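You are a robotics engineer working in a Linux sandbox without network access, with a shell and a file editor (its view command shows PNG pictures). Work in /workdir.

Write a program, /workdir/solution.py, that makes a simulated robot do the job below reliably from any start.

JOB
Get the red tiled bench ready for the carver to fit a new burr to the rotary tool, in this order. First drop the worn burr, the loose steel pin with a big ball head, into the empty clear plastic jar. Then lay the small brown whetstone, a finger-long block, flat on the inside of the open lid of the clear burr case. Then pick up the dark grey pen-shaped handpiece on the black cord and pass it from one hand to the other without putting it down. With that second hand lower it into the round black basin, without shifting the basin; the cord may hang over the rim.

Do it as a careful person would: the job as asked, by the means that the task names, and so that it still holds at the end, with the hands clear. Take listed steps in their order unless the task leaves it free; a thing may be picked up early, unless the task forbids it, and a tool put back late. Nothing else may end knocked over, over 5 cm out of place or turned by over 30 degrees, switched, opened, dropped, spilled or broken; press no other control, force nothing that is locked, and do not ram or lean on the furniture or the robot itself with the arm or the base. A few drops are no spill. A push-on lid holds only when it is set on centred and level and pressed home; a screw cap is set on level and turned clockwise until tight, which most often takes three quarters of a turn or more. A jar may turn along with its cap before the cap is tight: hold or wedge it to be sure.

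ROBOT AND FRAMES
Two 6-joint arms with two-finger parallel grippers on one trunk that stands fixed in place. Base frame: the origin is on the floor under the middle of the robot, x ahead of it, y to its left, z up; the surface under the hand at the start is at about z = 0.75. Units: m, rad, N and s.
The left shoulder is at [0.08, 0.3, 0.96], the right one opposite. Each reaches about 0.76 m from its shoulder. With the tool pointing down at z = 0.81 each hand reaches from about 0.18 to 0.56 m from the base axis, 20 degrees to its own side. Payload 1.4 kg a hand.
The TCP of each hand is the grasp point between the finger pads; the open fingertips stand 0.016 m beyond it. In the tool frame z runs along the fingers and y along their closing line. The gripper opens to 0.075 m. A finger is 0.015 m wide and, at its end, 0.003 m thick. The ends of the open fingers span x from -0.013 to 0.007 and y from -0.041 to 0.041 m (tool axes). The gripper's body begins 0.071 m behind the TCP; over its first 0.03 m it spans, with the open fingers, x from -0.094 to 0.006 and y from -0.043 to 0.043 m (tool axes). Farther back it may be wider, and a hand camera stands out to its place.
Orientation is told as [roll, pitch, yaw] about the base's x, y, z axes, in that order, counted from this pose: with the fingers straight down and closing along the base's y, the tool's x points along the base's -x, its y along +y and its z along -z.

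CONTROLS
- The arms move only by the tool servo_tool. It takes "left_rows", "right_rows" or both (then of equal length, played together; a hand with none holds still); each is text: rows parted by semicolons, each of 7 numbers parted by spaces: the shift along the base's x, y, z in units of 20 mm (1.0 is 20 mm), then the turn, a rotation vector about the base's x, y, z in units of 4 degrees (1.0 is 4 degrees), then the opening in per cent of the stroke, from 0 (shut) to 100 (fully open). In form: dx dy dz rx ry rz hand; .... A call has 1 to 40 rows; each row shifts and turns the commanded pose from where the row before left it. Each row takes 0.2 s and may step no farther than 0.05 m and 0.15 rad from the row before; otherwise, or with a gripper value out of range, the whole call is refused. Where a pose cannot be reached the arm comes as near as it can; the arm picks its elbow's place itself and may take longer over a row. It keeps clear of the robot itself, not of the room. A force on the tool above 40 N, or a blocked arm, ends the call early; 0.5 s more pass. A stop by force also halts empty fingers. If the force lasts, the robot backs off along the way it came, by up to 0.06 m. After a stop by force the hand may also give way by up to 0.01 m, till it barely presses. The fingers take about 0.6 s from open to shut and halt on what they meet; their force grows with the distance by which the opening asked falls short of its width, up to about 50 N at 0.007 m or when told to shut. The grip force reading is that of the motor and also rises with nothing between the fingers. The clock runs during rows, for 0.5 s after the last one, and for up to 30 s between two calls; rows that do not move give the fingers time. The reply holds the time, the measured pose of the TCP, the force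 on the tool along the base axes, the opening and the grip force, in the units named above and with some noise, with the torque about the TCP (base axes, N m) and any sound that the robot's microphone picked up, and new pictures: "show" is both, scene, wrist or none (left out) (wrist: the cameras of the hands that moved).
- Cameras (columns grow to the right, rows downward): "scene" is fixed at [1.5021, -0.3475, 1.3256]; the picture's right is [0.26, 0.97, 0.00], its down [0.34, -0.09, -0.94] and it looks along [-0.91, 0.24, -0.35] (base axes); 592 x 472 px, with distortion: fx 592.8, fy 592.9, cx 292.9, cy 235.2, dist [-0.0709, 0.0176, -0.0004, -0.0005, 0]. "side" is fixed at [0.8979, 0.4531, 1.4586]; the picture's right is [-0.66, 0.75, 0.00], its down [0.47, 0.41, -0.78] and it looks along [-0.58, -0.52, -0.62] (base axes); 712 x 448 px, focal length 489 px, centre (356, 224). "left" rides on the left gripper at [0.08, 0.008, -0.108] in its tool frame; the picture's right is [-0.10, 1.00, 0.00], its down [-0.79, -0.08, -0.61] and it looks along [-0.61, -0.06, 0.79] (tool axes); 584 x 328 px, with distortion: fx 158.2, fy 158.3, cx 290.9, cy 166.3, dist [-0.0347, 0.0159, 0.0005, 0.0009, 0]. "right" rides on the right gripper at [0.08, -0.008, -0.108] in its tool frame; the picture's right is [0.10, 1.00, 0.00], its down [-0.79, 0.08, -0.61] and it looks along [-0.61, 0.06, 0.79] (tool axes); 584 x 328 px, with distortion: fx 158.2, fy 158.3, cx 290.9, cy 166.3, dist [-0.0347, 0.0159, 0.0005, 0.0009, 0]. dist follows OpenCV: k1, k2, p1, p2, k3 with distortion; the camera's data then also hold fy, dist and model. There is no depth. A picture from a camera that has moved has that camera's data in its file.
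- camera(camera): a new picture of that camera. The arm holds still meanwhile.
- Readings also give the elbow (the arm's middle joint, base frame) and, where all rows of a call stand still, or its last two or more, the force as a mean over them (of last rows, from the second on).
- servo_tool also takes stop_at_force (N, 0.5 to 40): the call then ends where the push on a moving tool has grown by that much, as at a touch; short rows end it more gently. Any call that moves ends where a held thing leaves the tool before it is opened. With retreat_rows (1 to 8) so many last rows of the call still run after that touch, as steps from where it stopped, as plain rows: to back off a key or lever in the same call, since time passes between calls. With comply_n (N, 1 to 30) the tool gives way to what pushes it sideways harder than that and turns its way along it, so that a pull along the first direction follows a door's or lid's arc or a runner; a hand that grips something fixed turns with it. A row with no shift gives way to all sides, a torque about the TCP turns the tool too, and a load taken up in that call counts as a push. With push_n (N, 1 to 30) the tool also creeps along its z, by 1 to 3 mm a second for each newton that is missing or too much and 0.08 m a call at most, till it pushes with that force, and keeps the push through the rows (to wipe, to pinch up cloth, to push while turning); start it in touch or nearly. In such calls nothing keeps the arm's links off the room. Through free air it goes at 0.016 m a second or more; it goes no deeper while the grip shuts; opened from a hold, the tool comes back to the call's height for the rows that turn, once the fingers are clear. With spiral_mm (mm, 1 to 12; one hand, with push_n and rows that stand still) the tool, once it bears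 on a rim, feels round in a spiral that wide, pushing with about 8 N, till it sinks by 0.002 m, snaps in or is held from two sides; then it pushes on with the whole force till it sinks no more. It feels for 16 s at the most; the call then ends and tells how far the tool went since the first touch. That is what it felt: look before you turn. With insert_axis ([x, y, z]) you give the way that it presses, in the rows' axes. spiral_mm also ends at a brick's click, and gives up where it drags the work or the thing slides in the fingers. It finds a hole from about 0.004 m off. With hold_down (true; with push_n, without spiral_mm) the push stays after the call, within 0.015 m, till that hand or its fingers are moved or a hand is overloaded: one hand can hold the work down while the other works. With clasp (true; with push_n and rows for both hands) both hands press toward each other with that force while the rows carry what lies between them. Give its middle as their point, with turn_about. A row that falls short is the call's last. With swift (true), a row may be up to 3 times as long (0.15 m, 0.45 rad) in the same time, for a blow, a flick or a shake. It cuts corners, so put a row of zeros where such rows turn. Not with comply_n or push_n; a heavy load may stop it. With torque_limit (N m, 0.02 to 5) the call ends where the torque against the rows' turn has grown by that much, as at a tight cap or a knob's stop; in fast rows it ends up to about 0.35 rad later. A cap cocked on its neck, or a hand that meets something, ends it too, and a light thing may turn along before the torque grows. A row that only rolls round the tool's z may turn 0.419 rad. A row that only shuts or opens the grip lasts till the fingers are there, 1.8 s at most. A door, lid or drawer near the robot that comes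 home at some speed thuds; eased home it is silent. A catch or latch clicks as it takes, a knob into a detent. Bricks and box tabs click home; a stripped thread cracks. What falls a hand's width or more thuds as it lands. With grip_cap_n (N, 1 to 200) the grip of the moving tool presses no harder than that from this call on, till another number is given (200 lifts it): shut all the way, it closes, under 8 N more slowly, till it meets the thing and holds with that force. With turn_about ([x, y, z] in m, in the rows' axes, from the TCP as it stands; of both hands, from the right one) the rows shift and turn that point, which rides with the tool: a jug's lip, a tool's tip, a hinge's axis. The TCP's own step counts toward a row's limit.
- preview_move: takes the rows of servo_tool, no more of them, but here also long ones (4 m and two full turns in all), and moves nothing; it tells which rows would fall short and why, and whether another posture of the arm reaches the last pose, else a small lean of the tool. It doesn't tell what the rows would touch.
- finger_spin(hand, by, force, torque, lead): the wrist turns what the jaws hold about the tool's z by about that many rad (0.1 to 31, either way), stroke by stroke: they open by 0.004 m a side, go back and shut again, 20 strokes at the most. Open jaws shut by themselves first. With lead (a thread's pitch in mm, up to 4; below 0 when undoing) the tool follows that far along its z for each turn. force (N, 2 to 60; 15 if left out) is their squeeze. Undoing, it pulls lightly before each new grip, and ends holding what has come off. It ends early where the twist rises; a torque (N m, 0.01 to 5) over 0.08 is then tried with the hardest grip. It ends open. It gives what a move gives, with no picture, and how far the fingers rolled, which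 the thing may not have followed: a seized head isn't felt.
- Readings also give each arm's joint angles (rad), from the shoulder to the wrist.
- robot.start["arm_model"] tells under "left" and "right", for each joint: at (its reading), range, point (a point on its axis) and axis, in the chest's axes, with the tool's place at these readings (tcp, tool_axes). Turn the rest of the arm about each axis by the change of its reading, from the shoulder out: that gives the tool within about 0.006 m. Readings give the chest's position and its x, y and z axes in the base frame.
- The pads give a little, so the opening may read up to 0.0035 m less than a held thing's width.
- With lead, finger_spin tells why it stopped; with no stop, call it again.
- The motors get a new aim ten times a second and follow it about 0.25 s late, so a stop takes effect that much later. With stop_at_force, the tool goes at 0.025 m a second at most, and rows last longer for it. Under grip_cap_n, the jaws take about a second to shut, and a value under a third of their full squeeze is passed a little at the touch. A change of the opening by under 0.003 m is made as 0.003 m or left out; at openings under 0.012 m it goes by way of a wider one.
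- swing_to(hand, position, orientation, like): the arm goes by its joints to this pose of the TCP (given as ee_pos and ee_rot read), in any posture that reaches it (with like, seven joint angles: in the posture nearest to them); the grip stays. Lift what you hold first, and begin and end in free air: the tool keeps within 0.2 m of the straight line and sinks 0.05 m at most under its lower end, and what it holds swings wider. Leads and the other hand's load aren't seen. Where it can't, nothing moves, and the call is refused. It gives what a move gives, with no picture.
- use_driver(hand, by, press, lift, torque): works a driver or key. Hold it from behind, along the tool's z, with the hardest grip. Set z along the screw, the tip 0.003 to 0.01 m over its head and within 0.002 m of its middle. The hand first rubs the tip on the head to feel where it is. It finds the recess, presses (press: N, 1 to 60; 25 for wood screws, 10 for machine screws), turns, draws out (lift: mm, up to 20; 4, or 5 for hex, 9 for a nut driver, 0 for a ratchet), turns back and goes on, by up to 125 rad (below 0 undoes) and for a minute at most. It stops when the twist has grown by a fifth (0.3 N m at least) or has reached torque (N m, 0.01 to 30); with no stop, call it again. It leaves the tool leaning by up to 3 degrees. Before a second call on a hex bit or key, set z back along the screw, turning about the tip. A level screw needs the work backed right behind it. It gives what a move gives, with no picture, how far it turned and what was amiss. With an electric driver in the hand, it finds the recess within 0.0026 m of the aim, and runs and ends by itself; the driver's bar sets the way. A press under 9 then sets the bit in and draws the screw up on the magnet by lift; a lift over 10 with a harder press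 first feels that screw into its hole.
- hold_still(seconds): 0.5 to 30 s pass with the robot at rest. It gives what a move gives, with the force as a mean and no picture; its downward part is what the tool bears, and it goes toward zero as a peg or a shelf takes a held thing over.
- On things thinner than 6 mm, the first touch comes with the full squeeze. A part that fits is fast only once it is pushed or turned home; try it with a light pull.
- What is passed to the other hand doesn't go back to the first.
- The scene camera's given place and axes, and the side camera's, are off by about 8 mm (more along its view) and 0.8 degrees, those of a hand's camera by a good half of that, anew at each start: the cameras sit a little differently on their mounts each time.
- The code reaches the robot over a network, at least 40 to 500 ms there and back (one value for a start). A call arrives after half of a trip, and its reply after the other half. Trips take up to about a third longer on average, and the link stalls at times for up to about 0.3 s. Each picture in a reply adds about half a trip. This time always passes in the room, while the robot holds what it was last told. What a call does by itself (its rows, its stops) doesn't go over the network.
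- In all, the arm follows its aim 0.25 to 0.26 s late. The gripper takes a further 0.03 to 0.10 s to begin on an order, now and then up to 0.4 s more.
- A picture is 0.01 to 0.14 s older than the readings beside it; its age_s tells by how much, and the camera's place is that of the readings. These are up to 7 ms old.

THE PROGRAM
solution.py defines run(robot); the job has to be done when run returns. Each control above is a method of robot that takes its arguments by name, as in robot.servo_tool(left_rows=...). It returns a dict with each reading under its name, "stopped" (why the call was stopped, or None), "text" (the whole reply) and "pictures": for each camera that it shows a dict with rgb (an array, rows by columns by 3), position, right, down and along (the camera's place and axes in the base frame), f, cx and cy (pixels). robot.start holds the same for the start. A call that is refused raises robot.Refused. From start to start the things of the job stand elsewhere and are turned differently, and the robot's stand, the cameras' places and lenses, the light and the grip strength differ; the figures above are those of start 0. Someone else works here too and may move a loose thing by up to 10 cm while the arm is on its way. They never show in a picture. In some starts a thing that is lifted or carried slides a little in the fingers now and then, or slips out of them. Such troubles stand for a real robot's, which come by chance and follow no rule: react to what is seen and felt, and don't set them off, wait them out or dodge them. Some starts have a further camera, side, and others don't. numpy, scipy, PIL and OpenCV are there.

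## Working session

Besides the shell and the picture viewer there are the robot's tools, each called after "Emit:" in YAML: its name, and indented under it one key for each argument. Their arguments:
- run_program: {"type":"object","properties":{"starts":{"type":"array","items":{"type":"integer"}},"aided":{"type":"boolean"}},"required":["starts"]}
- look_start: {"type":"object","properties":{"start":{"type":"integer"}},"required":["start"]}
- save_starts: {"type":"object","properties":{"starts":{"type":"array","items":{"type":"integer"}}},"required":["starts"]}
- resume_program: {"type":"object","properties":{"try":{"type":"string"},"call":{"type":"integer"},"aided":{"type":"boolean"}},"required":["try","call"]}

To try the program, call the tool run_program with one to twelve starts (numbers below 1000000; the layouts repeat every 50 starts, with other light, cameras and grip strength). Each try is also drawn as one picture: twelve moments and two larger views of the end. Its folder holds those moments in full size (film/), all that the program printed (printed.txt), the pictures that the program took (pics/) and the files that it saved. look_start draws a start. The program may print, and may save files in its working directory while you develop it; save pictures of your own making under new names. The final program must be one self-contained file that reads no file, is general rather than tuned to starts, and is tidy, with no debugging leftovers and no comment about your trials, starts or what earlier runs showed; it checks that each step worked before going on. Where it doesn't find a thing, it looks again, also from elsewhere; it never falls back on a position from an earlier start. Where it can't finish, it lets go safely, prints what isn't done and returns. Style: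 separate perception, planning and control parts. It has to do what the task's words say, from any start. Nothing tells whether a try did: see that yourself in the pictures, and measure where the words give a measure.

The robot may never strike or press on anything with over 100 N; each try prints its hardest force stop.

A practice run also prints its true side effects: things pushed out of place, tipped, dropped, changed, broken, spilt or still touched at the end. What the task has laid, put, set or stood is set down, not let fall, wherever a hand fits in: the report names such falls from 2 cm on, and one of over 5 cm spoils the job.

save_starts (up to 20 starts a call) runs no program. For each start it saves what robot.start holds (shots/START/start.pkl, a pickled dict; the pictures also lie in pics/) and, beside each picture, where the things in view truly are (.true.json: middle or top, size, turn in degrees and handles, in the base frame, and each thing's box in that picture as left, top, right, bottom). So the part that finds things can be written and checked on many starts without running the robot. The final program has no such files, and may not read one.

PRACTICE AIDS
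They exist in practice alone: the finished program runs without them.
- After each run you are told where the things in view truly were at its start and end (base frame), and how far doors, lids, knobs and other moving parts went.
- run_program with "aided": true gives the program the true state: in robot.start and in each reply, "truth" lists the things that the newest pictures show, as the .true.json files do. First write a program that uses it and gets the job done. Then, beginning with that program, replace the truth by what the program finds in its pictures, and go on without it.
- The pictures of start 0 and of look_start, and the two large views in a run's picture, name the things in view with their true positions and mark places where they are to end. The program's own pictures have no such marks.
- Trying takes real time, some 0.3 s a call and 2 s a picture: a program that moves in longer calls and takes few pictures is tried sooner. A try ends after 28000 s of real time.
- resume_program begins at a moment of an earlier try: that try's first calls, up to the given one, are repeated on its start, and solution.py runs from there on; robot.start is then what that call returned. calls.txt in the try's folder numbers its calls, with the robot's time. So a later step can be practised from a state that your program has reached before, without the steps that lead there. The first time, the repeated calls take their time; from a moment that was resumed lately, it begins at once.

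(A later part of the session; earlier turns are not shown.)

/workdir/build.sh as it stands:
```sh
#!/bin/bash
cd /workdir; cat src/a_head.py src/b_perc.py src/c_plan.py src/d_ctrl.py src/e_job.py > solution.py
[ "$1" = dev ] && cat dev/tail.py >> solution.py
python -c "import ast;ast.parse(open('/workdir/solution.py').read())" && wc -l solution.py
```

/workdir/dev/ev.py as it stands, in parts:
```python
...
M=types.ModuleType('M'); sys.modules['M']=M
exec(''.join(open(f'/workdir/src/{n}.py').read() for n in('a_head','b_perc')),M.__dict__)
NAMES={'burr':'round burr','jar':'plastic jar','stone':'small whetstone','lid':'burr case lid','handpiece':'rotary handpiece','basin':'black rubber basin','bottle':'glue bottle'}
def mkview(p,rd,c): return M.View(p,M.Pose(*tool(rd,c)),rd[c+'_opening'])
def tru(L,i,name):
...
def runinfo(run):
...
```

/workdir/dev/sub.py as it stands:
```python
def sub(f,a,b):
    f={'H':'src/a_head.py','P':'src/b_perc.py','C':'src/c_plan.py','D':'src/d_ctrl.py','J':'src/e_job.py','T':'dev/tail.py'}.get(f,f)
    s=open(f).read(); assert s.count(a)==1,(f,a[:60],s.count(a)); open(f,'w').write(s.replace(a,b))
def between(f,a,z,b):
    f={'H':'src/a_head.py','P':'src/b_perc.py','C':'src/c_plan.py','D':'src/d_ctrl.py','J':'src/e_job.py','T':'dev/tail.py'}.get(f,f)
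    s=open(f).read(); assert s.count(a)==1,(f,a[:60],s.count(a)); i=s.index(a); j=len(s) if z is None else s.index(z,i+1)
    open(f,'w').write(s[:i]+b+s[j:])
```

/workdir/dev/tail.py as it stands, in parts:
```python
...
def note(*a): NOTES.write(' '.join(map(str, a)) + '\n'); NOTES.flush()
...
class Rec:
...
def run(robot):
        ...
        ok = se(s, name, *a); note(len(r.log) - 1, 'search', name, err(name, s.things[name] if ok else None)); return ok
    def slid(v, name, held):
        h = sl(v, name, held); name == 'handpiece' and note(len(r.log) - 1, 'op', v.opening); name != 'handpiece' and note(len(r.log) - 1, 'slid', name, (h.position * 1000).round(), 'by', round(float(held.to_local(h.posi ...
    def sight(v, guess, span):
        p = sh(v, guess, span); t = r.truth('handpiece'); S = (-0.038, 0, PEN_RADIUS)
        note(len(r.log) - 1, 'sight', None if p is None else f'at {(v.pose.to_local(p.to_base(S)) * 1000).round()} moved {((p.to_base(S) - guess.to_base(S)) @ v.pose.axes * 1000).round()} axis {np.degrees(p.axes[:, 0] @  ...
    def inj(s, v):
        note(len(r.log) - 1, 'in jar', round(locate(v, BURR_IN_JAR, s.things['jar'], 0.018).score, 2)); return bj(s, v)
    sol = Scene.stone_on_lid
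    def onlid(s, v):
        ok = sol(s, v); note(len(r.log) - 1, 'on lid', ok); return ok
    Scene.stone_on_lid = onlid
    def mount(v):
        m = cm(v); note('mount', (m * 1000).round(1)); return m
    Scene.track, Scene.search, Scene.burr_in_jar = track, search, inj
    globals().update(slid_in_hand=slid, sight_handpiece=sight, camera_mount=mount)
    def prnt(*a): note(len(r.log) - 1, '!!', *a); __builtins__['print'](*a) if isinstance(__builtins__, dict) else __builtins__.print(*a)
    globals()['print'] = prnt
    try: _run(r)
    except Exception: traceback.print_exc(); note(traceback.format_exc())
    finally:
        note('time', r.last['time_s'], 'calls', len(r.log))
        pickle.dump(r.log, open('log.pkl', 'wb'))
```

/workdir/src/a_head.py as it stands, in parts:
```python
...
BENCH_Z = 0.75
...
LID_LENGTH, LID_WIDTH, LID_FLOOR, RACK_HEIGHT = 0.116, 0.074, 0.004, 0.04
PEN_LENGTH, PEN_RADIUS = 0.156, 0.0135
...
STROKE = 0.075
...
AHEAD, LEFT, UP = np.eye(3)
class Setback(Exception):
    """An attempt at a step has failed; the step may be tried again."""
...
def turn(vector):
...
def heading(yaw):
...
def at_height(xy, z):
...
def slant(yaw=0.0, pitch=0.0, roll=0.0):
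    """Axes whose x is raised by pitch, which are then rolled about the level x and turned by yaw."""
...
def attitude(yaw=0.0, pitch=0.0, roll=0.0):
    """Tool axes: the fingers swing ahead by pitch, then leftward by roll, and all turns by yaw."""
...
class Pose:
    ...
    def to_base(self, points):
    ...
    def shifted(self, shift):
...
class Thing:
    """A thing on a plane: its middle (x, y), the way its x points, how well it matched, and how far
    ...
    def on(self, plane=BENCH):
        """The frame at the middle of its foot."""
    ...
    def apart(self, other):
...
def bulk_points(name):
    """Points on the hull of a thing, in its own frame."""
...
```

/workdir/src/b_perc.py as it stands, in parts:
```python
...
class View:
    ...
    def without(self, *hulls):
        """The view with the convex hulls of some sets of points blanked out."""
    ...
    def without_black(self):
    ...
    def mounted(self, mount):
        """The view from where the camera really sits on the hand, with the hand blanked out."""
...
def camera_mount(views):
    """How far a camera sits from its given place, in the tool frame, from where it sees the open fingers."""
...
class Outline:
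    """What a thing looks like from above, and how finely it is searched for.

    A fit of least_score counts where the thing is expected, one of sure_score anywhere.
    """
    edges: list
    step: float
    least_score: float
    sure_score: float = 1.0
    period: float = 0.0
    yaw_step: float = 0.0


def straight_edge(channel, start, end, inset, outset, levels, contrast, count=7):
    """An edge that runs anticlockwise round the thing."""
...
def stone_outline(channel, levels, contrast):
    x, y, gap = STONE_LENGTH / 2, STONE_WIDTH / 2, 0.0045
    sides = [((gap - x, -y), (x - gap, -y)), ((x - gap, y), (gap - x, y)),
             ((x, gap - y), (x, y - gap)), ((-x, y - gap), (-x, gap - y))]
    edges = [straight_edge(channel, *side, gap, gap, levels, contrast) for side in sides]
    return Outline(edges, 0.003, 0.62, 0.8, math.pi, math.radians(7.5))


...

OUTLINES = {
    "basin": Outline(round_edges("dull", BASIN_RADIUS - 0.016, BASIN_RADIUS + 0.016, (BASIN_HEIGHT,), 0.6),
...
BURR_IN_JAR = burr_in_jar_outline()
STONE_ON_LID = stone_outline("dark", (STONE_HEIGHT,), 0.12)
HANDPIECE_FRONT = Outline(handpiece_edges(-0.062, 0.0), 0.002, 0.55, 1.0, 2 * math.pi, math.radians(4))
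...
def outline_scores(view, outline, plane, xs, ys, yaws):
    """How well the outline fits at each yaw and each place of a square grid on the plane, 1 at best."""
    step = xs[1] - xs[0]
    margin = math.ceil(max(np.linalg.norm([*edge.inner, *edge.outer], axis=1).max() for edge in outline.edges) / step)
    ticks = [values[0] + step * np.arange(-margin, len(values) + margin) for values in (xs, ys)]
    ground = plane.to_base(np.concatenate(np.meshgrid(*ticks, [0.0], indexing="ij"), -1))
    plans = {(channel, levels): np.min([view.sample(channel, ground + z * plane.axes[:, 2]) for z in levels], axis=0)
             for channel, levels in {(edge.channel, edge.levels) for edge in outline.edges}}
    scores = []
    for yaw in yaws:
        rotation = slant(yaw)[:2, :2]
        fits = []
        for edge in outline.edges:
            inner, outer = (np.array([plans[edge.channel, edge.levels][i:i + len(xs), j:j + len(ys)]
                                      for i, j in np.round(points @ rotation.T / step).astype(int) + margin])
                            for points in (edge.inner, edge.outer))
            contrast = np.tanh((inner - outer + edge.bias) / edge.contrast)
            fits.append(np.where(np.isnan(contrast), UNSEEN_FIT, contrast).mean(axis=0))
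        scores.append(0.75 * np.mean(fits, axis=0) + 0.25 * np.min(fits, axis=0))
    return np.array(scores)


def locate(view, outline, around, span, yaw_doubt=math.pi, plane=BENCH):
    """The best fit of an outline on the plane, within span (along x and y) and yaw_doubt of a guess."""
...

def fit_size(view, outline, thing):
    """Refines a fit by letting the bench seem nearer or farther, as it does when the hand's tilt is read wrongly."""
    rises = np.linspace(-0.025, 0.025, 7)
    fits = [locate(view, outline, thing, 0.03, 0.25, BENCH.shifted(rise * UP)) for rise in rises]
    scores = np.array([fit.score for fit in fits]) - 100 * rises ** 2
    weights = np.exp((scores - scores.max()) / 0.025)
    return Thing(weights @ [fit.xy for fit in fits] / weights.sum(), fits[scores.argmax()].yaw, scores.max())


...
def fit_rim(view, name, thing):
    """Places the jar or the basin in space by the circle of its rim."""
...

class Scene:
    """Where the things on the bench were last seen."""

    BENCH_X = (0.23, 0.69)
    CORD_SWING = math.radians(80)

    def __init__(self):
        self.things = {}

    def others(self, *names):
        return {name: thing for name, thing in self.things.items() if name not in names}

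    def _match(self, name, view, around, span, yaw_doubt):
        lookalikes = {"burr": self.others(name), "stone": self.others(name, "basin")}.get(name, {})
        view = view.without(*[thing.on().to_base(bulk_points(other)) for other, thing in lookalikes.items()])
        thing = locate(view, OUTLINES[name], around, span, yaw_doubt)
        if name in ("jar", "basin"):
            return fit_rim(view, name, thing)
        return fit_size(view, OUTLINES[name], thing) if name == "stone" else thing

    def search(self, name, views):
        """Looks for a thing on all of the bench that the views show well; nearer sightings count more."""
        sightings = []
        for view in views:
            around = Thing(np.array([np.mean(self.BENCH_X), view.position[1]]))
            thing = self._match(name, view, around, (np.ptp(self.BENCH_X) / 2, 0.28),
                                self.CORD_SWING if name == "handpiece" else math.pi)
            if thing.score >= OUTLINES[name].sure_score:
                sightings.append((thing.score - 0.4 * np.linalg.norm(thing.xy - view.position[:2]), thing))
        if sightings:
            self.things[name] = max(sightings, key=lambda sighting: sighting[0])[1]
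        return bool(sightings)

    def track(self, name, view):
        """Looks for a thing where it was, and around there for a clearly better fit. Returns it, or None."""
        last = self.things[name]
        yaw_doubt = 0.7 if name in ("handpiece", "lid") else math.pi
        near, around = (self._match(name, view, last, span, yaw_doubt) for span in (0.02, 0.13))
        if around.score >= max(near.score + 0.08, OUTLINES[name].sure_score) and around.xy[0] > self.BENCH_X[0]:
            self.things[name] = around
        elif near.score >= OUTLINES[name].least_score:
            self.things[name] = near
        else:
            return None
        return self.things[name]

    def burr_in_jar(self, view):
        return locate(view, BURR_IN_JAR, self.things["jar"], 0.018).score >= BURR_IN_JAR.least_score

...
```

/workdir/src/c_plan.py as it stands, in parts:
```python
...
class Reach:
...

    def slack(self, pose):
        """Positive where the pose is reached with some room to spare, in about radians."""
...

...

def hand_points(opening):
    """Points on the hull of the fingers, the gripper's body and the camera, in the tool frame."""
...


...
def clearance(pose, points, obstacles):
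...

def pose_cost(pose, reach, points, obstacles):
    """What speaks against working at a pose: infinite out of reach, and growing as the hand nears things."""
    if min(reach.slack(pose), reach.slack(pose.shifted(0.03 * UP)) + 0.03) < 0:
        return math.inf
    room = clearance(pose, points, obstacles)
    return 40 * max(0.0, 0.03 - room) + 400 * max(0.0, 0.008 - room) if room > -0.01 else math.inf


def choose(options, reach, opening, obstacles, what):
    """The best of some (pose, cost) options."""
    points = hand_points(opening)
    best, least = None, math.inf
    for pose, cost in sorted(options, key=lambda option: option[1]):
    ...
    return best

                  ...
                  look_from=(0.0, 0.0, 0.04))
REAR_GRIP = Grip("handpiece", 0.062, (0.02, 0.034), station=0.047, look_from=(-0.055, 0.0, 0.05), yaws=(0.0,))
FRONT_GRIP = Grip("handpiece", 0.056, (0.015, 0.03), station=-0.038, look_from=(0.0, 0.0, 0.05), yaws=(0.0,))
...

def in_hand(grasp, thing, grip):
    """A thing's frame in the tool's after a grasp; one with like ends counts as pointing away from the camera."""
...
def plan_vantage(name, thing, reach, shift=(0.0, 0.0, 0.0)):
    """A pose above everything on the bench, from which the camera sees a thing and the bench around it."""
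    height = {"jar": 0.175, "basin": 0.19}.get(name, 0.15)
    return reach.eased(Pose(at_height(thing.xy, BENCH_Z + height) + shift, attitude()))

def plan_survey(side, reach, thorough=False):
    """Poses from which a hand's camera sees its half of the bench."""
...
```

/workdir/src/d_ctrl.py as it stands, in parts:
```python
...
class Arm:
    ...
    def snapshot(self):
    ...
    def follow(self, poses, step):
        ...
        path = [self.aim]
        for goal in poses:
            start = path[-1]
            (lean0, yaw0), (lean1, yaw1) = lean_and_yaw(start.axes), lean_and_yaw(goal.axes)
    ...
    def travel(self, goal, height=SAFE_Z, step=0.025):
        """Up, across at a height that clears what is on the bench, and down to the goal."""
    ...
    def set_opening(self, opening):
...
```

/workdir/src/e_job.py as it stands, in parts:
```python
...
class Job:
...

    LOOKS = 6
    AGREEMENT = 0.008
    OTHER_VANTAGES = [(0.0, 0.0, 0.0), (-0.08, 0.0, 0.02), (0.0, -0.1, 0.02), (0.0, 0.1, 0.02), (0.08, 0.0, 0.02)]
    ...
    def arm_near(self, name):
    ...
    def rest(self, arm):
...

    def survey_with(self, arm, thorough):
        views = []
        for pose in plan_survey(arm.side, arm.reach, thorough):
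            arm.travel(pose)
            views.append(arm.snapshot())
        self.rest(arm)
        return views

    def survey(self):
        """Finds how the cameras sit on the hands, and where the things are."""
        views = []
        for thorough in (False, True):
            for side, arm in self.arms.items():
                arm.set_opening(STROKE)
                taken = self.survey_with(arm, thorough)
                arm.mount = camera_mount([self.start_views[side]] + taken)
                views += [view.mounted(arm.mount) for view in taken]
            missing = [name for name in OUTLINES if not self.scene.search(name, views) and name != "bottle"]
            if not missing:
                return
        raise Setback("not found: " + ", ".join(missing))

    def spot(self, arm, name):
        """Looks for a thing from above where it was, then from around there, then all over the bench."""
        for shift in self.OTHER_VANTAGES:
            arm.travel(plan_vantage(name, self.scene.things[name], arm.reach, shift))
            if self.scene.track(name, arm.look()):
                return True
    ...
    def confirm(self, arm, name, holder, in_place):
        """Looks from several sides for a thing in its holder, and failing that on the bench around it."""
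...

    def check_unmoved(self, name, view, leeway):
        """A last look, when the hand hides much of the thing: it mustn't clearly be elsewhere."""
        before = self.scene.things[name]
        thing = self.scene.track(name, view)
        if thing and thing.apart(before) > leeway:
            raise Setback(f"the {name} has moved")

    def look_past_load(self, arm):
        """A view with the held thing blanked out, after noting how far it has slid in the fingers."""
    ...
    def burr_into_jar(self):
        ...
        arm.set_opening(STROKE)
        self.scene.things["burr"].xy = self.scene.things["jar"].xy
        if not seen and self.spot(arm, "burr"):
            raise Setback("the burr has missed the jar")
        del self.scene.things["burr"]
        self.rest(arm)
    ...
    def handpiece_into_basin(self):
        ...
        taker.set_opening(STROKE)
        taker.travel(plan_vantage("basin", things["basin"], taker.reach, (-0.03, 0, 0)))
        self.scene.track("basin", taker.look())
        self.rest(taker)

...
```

View /tmp/a.png

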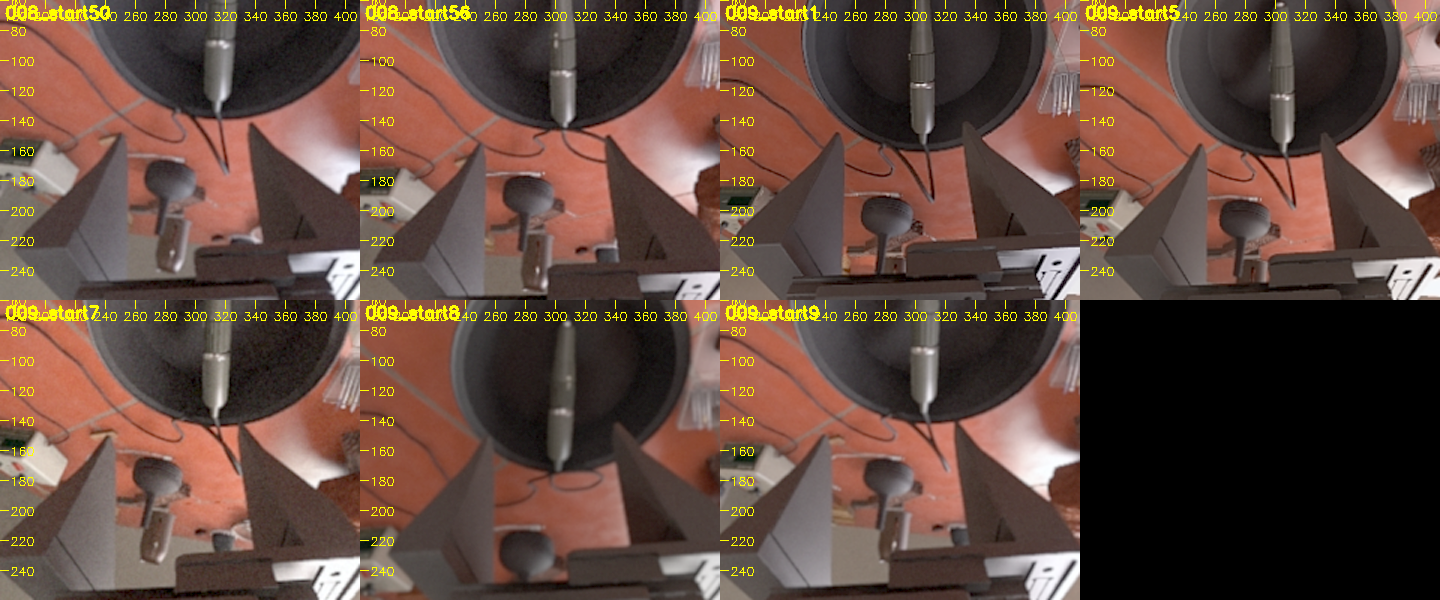

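```bash
cd /workdir && python - <<'E'
import sys; sys.path.insert(0,'dev')
from sub import *
sub('P','return Outline(edges, 0.003, 0.62, 0.8, math.pi, math.radians(7.5))','return Outline(edges, 0.003, 0.62, 0.7, math.pi, math.radians(7.5))')
sub('P','''    A fit of least_score counts where the thing is expected, one of sure_score anywhere.
''','''    A fit of least_score counts where the thing is expected, one of sure_score anywhere; strictness is the
    share that the worst edge has in the score.
''')
sub('P','''    yaw_step: float = 0.0

''','''    yaw_step: float = 0.0
    strictness: float = 0.25

''')
sub('P','scores.append(0.75 * np.mean(fits, axis=0) + 0.25 * np.min(fits, axis=0))','scores.append((1 - outline.strictness) * np.mean(fits, axis=0) + outline.strictness * np.min(fits, axis=0))')
sub('P','''OUTLINES = {''','''def handpiece_in_basin_outline():
    level = (PEN_RADIUS,)
    edges = [straight_edge("bright", (0.015 - side * 0.04, -side * PEN_RADIUS), (0.015 + side * 0.04, -side * PEN_RADIUS),
                           0.009, 0.008, level, 0.2) for side in (-1, 1)]
    return Outline(edges, 0.003, 0.7, 1.0, math.pi, math.radians(6))


OUTLINES = {''')
sub('P','''STONE_ON_LID =''','''HANDPIECE_IN_BASIN = handpiece_in_basin_outline()
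STONE_ON_LID =''')
between('P','class Scene:',None,'''class Scene:
    """Where the things on the bench were last seen."""

    REACHED_X, REACHED_Y = (0.23, 0.69), (-0.53, 0.53)
    SMALL_THINGS_X = 0.57
    CORD_SWING = math.radians(80)

    def __init__(self):
        self.things = {}

    def others(self, *names):
        return {name: thing for name, thing in self.things.items() if name not in names}

    def _match(self, name, view, around, span, yaw_doubt):
        lookalikes = {"burr": self.others(name), "stone": self.others(name, "basin")}.get(name, {})
        view = view.without(*[thing.on().to_base(bulk_points(other)) for other, thing in lookalikes.items()])
        thing = locate(view, OUTLINES[name], around, span, yaw_doubt)
        if name in ("jar", "basin"):
            return fit_rim(view, name, thing)
        return fit_size(view, OUTLINES[name], thing) if name == "stone" else thing

    def _match_widely(self, name, view, around, span, yaw_doubt):
        """A sure match in the part of a window that the hands can work in, or None."""
        low, high = np.transpose([self.REACHED_X, self.REACHED_Y])
        if name in ("burr", "stone"):
            view, high = view.without_black(), (self.SMALL_THINGS_X, high[1])
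        low, high = (np.clip(around.xy + sign * span, low, high) for sign in (-1, 1))
        thing = self._match(name, view, Thing((low + high) / 2, around.yaw), (high - low) / 2 + 0.001, yaw_doubt)
        return thing if thing.score >= OUTLINES[name].sure_score else None

    def _rematch(self, name, view, span):
        """The match within span of a thing's last place, and a clearly better one around there or None."""
        yaw_doubt = 0.7 if name in ("handpiece", "lid") else math.pi
        near = self._match(name, view, self.things[name], span, yaw_doubt)
        other = self._match_widely(name, view, self.things[name], 0.13, yaw_doubt)
        return near, other if other and other.score >= near.score + 0.08 else None

    def search(self, name, views):
        """Looks for a thing on all of the bench that the views show well; nearer sightings count more."""
        sightings = []
        for view in views:
            around = Thing(np.array([np.mean(self.REACHED_X), view.position[1]]))
            thing = self._match_widely(name, view, around, 0.28, self.CORD_SWING if name == "handpiece" else math.pi)
            if thing:
                sightings.append((thing.score - 0.4 * np.linalg.norm(thing.xy - view.position[:2]), thing))
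        if sightings:
            self.things[name] = max(sightings, key=lambda sighting: sighting[0])[1]
        return bool(sightings)

    def track(self, name, view):
        """Looks for a thing where it was and around there. Returns it, or None."""
        near, other = self._rematch(name, view, 0.02)
        if other is None and near.score < OUTLINES[name].least_score:
            return None
        self.things[name] = other or near
        return self.things[name]

    def has_left(self, name, view, leeway):
        """Whether a thing, much of which the hand may hide, clearly shows farther off than leeway."""
        other = self._rematch(name, view, leeway)[1]
        if other is None or other.apart(self.things[name]) <= leeway:
            return False
        self.things[name] = other
        return True

    def burr_in_jar(self, view):
        return shows(view, BURR_IN_JAR, self.things["jar"].on(), 0.018, math.pi)

    def stone_on_lid(self, view):
        """Whether the whetstone lies along the middle of the lid."""
        floor = self.things["lid"].on() @ Pose(LID_FLOOR * UP, slant(math.pi / 2))
        return shows(view, STONE_ON_LID, floor, 0.012, 0.3)

    def handpiece_in_basin(self, view):
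        slope = self.things["basin"].on() @ Pose(0.02 * UP, slant(pitch=math.radians(20)))
        return shows(view, HANDPIECE_IN_BASIN, slope, (0.015, 0.04), 0.8)
''')
sub('P','''def fit_size(''','''def shows(view, outline, frame, span, yaw_doubt):
    """Whether the outline fits about where the frame is."""
    return locate(view, outline, Thing(np.zeros(2)), span, yaw_doubt, frame).score >= outline.least_score


def fit_size(''')
E
cat > /tmp/a.py <<'E'
import sys; sys.path.insert(0,'dev')
from ev import *
import dataclasses
runs=['008_start50','008_start56']+[f'009_start{s}' for s in (1,5,7,8,9)]
for run in runs:
    S,L,mt=runinfo(run); out=[]
    for x in [S[-1]]+[x for x in S if 'survey' in x[1]][1:4:2]+[x for x in S if 'look_past' in x[1] and 'basin' in x[1] and x[2]=='left'][:0]:
        i,t,cc,p,rd,_=x; v=mkview(p,rd,cc).mounted(mt[cc]); sc=M.Scene(); sc.things['basin']=M.Thing(tru(L,i,'basin')[0][:2]); sc.track('basin',v)
        slope = sc.things["basin"].on() @ M.Pose(0.02 * M.UP, M.slant(pitch=math.radians(20)))
        out.append('%.2f'%M.locate(v,M.HANDPIECE_IN_BASIN,M.Thing(np.zeros(2)),(0.015,0.04),0.8,slope).score)
    print(run,out)
for run in runs:
    S,L,mt=runinfo(run)
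    for i,t,cc,p,rd,_ in [x for x in S if 'basin/pick/home_in' in x[1]][:4]:
        v=mkview(p,rd,cc).mounted(mt[cc]); c=tru(L,0,'handpiece')[0]; out=[]
        for st in(.25,.1,0):
            th=M.locate(v,dataclasses.replace(M.OUTLINES['handpiece'],strictness=st),M.Thing(c[:2]),0.03,0.7)
            out.append(f'{th.score:.2f} {((th.xy-c[:2])*1000).round()} {math.degrees(th.yaw):.0f}')
        print(run,i,' | '.join(out))
E
python /tmp/a.py
```

```text
008_start50 ['1.00', '0.51', '0.32']
008_start56 ['1.00', '0.49', '0.27']
009_start1 ['1.00', '0.76', '0.27']
009_start5 ['1.00', '0.76', '0.28']
009_start7 ['1.00', '0.87', '0.35']
009_start8 ['1.00', '0.41', '0.23']
009_start9 ['1.00', '0.72', '0.32']
008_start50 165 0.89 [ 9. -1.] 2 | 0.92 [ 9. -1.] 1 | 0.93 [ 9. -1.] 1
008_start56 94 0.93 [3. 6.] 4 | 0.94 [3. 6.] 4 | 0.95 [2. 6.] 4
009_start1 109 0.77 [-5. 10.] 2 | 0.81 [-4. 10.] 2 | 0.84 [-3. 10.] 2
009_start1 111 0.72 [-5.  8.] 2 | 0.75 [-3.  7.] 2 | 0.77 [-1.  7.] 2
009_start1 113 0.80 [14.  7.] 3 | 0.83 [13.  7.] 2 | 0.85 [13.  7.] 2
009_start1 115 0.86 [4. 8.] 1 | 0.88 [4. 8.] 1 | 0.89 [4. 8.] 1
009_start5 86 0.85 [16.  2.] 6 | 0.87 [17.  2.] 5 | 0.88 [17.  2.] 5
009_start5 88 0.86 [ 1. -0.] 5 | 0.88 [ 1. -0.] 5 | 0.90 [ 1. -1.] 4
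009_start7 128 0.93 [11.  2.] 0 | 0.94 [12.  2.] 0 | 0.94 [13.  2.] 0
009_start8 86 0.87 [5. 5.] 4 | 0.88 [5. 4.] 4 | 0.90 [4. 4.] 4
009_start8 88 0.87 [10.  5.] 5 | 0.89 [9. 5.] 5 | 0.90 [7. 4.] 4
009_start9 102 0.85 [15.  2.] 1 | 0.88 [15.  2.] 1 | 0.90 [15.  2.] 1
```

```bash
cd /workdir && python - <<'E'
import sys; sys.path.insert(0,'dev')
from sub import *
sub('P','''    A fit of least_score counts where the thing is expected, one of sure_score anywhere; strictness is the
    share that the worst edge has in the score.
''','''    A fit of least_score counts where the thing is expected, one of sure_score anywhere.
''')
sub('P','''    strictness: float = 0.25
''','')
sub('P','scores.append((1 - outline.strictness) * np.mean(fits, axis=0) + outline.strictness * np.min(fits, axis=0))','scores.append(0.75 * np.mean(fits, axis=0) + 0.25 * np.min(fits, axis=0))')
sub('P','''0.009, 0.008, level, 0.2) for side in (-1, 1)]
    return Outline(edges, 0.003, 0.7,''','''0.009, 0.008, level, 0.3) for side in (-1, 1)]
    return Outline(edges, 0.003, 0.82,''')
sub('P','self._rematch(name, view, 0.02)','self._rematch(name, view, 0.024)')

between('C','    def slack(self','def hand_points','''    def _in_arm_plane(self, pose):
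        """The level way out to the wrist, the fingers' pitch, and the forearm's end from the shoulder."""
        offset = pose.to_base(self.wrist) - self.base
        out = heading(math.atan2(offset[1], offset[0]))
        pitch = math.atan2(pose.axes[:, 2] @ out, pose.axes[2, 2]) % (2 * math.pi)
        return out, pitch, offset @ out - self.offset - self.link * math.sin(pitch), offset[2] - self.link * math.cos(pitch)

    def spare_length(self, pose):
        """How far the arm is from being stretched (m)."""
        return self.upper + self.fore - math.hypot(*self._in_arm_plane(pose)[2:])

    def slack(self, pose):
        """Positive where the pose is reached with some room to spare, in about radians."""
        stretch = 5 * (self.spare_length(pose) - 0.012)
        if stretch < 0:
            return stretch
        out, pitch, radial, rise = self._in_arm_plane(pose)
        span, fingers = math.hypot(radial, rise), pose.axes[:, 2]
        cosine = (self.upper ** 2 + span ** 2 - self.fore ** 2) / (2 * self.upper * span)
        shoulder = math.atan2(radial, rise) - math.acos(np.clip(cosine, -1, 1))
        forearm = math.atan2(radial - self.upper * math.sin(shoulder), rise - self.upper * math.cos(shoulder))
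        ahead = math.sin(pitch) * UP - math.cos(pitch) * out
        angles = [shoulder, forearm - shoulder + self.elbow_zero, pitch - forearm - self.elbow_zero,
                  math.acos(np.clip(fingers[1] * out[0] - fingers[0] * out[1], -1, 1)),
                  math.acos(np.clip(-pose.axes[:, 0] @ ahead, -1, 1))]
        low, high = self.limits[[1, 3, 4, 5, 6]].T
        return min(stretch, np.min(angles - low) - 0.08, np.min(high - angles) - 0.08)

    def eased(self, pose, measure=None):
        """The pose, with the fingers leant outward as little as is needed for the measure, slack by default."""
        measure = measure or self.slack
        offset = pose.position - self.base
        sideways = heading(math.atan2(offset[1], offset[0]) - math.pi / 2)
        leant = [Pose(pose.position, turn(lean * sideways) @ pose.axes) for lean in np.radians(range(61))]
        return next((each for each in leant if measure(each) >= 0), None) or max(leant, key=measure)

    def short_of_stretch(self, pose):
        """Eases a pose that would stretch the arm, whose elbow could then flip over."""
        return self.eased(pose, lambda each: self.spare_length(each) - 0.007)


''')
between('C','def pose_cost','def choose','''def pose_cost(pose, reach, points, obstacles):
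    """What speaks against working at a pose: it grows as the arm stretches and as the hand nears things."""
    hover = pose.shifted(0.04 * UP)
    if min(reach.slack(pose), reach.slack(hover) + 0.03) < 0:
        return math.inf
    room = clearance(pose, points, obstacles)
    if room < -0.01:
        return math.inf
    return 15 * max(0.0, 0.03 - reach.spare_length(hover)) + 40 * max(0.0, 0.03 - room) + 400 * max(0.0, 0.008 - room)


''')
sub('C','look_from=(-0.055, 0.0, 0.05)','look_from=(-0.065, 0.0, 0.05)')
sub('C','def in_hand(grasp, thing, grip):','def in_hand(grasp, thing):')
sub('D','''        for goal in poses:
''','''        for goal in map(self.reach.short_of_stretch, poses):
''')
sub('J','in_hand(grasp, thing, grip)','in_hand(grasp, thing)')
between('J','    def survey_with','    def spot','''    def survey_with(self, arm, thorough):
        views = []
        for pose in plan_survey(arm.side, arm.reach, thorough):
            arm.travel(pose)
            views.append(arm.snapshot())
        self.rest(arm)
        return views

    def survey(self):
        """Finds how the cameras sit on the hands, and where the things are."""
        views = {side: [] for side in self.arms}
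        for thorough in (False, True):
            for side, arm in self.arms.items():
                arm.set_opening(STROKE)
                taken = self.survey_with(arm, thorough)
                arm.mount = camera_mount([self.start_views[side]] + taken)
                views[side] += [view.mounted(arm.mount) for view in taken]
            for name in OUTLINES:
                holder = self.HOLDERS.get(name)
                sides = [self.arm_near(holder).side] if holder in self.scene.things else views
                self.scene.search(name, [view for side in sides for view in views[side]])
            missing = [name for name in OUTLINES if name not in self.scene.things and name != "bottle"]
            if not missing:
                return
        raise Setback("not found: " + ", ".join(missing))

''')
sub('J','''    LOOKS = 6
''','''    HOLDERS = {"burr": "jar", "stone": "lid", "handpiece": "basin"}
    LOOKS = 6
''')
sub('J','''                holder = self.HOLDERS.get(name)
                sides = [self.arm_near(holder).side] if holder in self.scene.things else views
''','''                holder = {"burr": "jar", "stone": "lid"}.get(name)
                sides = [self.arm_near(holder).side] if holder in self.scene.things else views
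''')
sub('J','''    HOLDERS = {"burr": "jar", "stone": "lid", "handpiece": "basin"}
''','')
between('J','    def check_unmoved','    def look_past_load','''    def check_unmoved(self, name, view, leeway):
        if self.scene.has_left(name, view, leeway):
            raise Setback(f"the {name} has moved")

''')
between('J','        self.scene.things["burr"].xy = ','        del self','''        self.scene.things["burr"].xy = self.scene.things["jar"].xy
        if not seen:
            self.confirm(arm, "burr", "jar", self.scene.burr_in_jar)
''')
between('J','        taker.travel(plan_vantage("basin"','        self.rest(taker)','''        things["handpiece"] = Thing(things["basin"].xy)
        self.confirm(taker, "handpiece", "basin", self.scene.handpiece_in_basin)
''')
sub('C','''    height = {"jar": 0.175, "basin": 0.19}.get(name, 0.15)
    return reach.eased(Pose(at_height(thing.xy, BENCH_Z + height) + shift, attitude()))''','''    offset = {"jar": (0, 0, 0.175), "basin": (-0.03, 0, 0.19)}.get(name, (0, 0, 0.15))
    return reach.eased(Pose(at_height(thing.xy, BENCH_Z) + offset + shift, attitude()))''')
sub('T','''    sol = Scene.stone_on_lid
    def onlid(s, v):
        ok = sol(s, v); note(len(r.log) - 1, 'on lid', ok); return ok
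    Scene.stone_on_lid = onlid
''','''    def shw(v, o, f, span, yd):
        sc = locate(v, o, Thing(np.zeros(2)), span, yd, f).score
        note(len(r.log) - 1, 'shows', [k for k, x in globals().items() if x is o][0], round(sc, 2)); return sc >= o.least_score
    globals()['shows'] = shw
''')
between('T','    def inj(s, v):','    def shw','')
sub('T','Scene.track, Scene.search, Scene.burr_in_jar = track, search, inj','Scene.track, Scene.search = track, search')
E
./build.sh dev
cat > dev/brief.py <<'E'
import sys,glob,re
for d in sorted(glob.glob(f'/workdir/runs/{sys.argv[1]}*'),key=lambda d:int(d.split('start')[-1])):
    try: N=open(d+'/notes.txt').read().splitlines()
    except FileNotFoundError: print(d,'no notes'); continue
    out=[]
    for l in N:
        if 'STOP' in l or '!!' in l or 'reach' in l.split(' ',2)[-1] and 'out of' in l or 'Trace' in l or 'Error' in l or 'sound' in l or 'heard' in l: out.append(l[:130])
    none=[l.split()[0]+l.split()[2] for l in N if 'NONE' in l or 'sight None' in l]
    sh=[l.split()[-1] for l in N if ' shows ' in l]
    op=[l.split()[-1] for l in N if l.split()[1:2]==['op']]
    print(d.split('/')[-1],N[-1],'shows',*sh,'op',op[:1],op[-1:],'none',*none[:8])
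    for l in out[:10]:
        if 'Done.' not in l: print('   ',l)
E
```

```text
1374 solution.py
```

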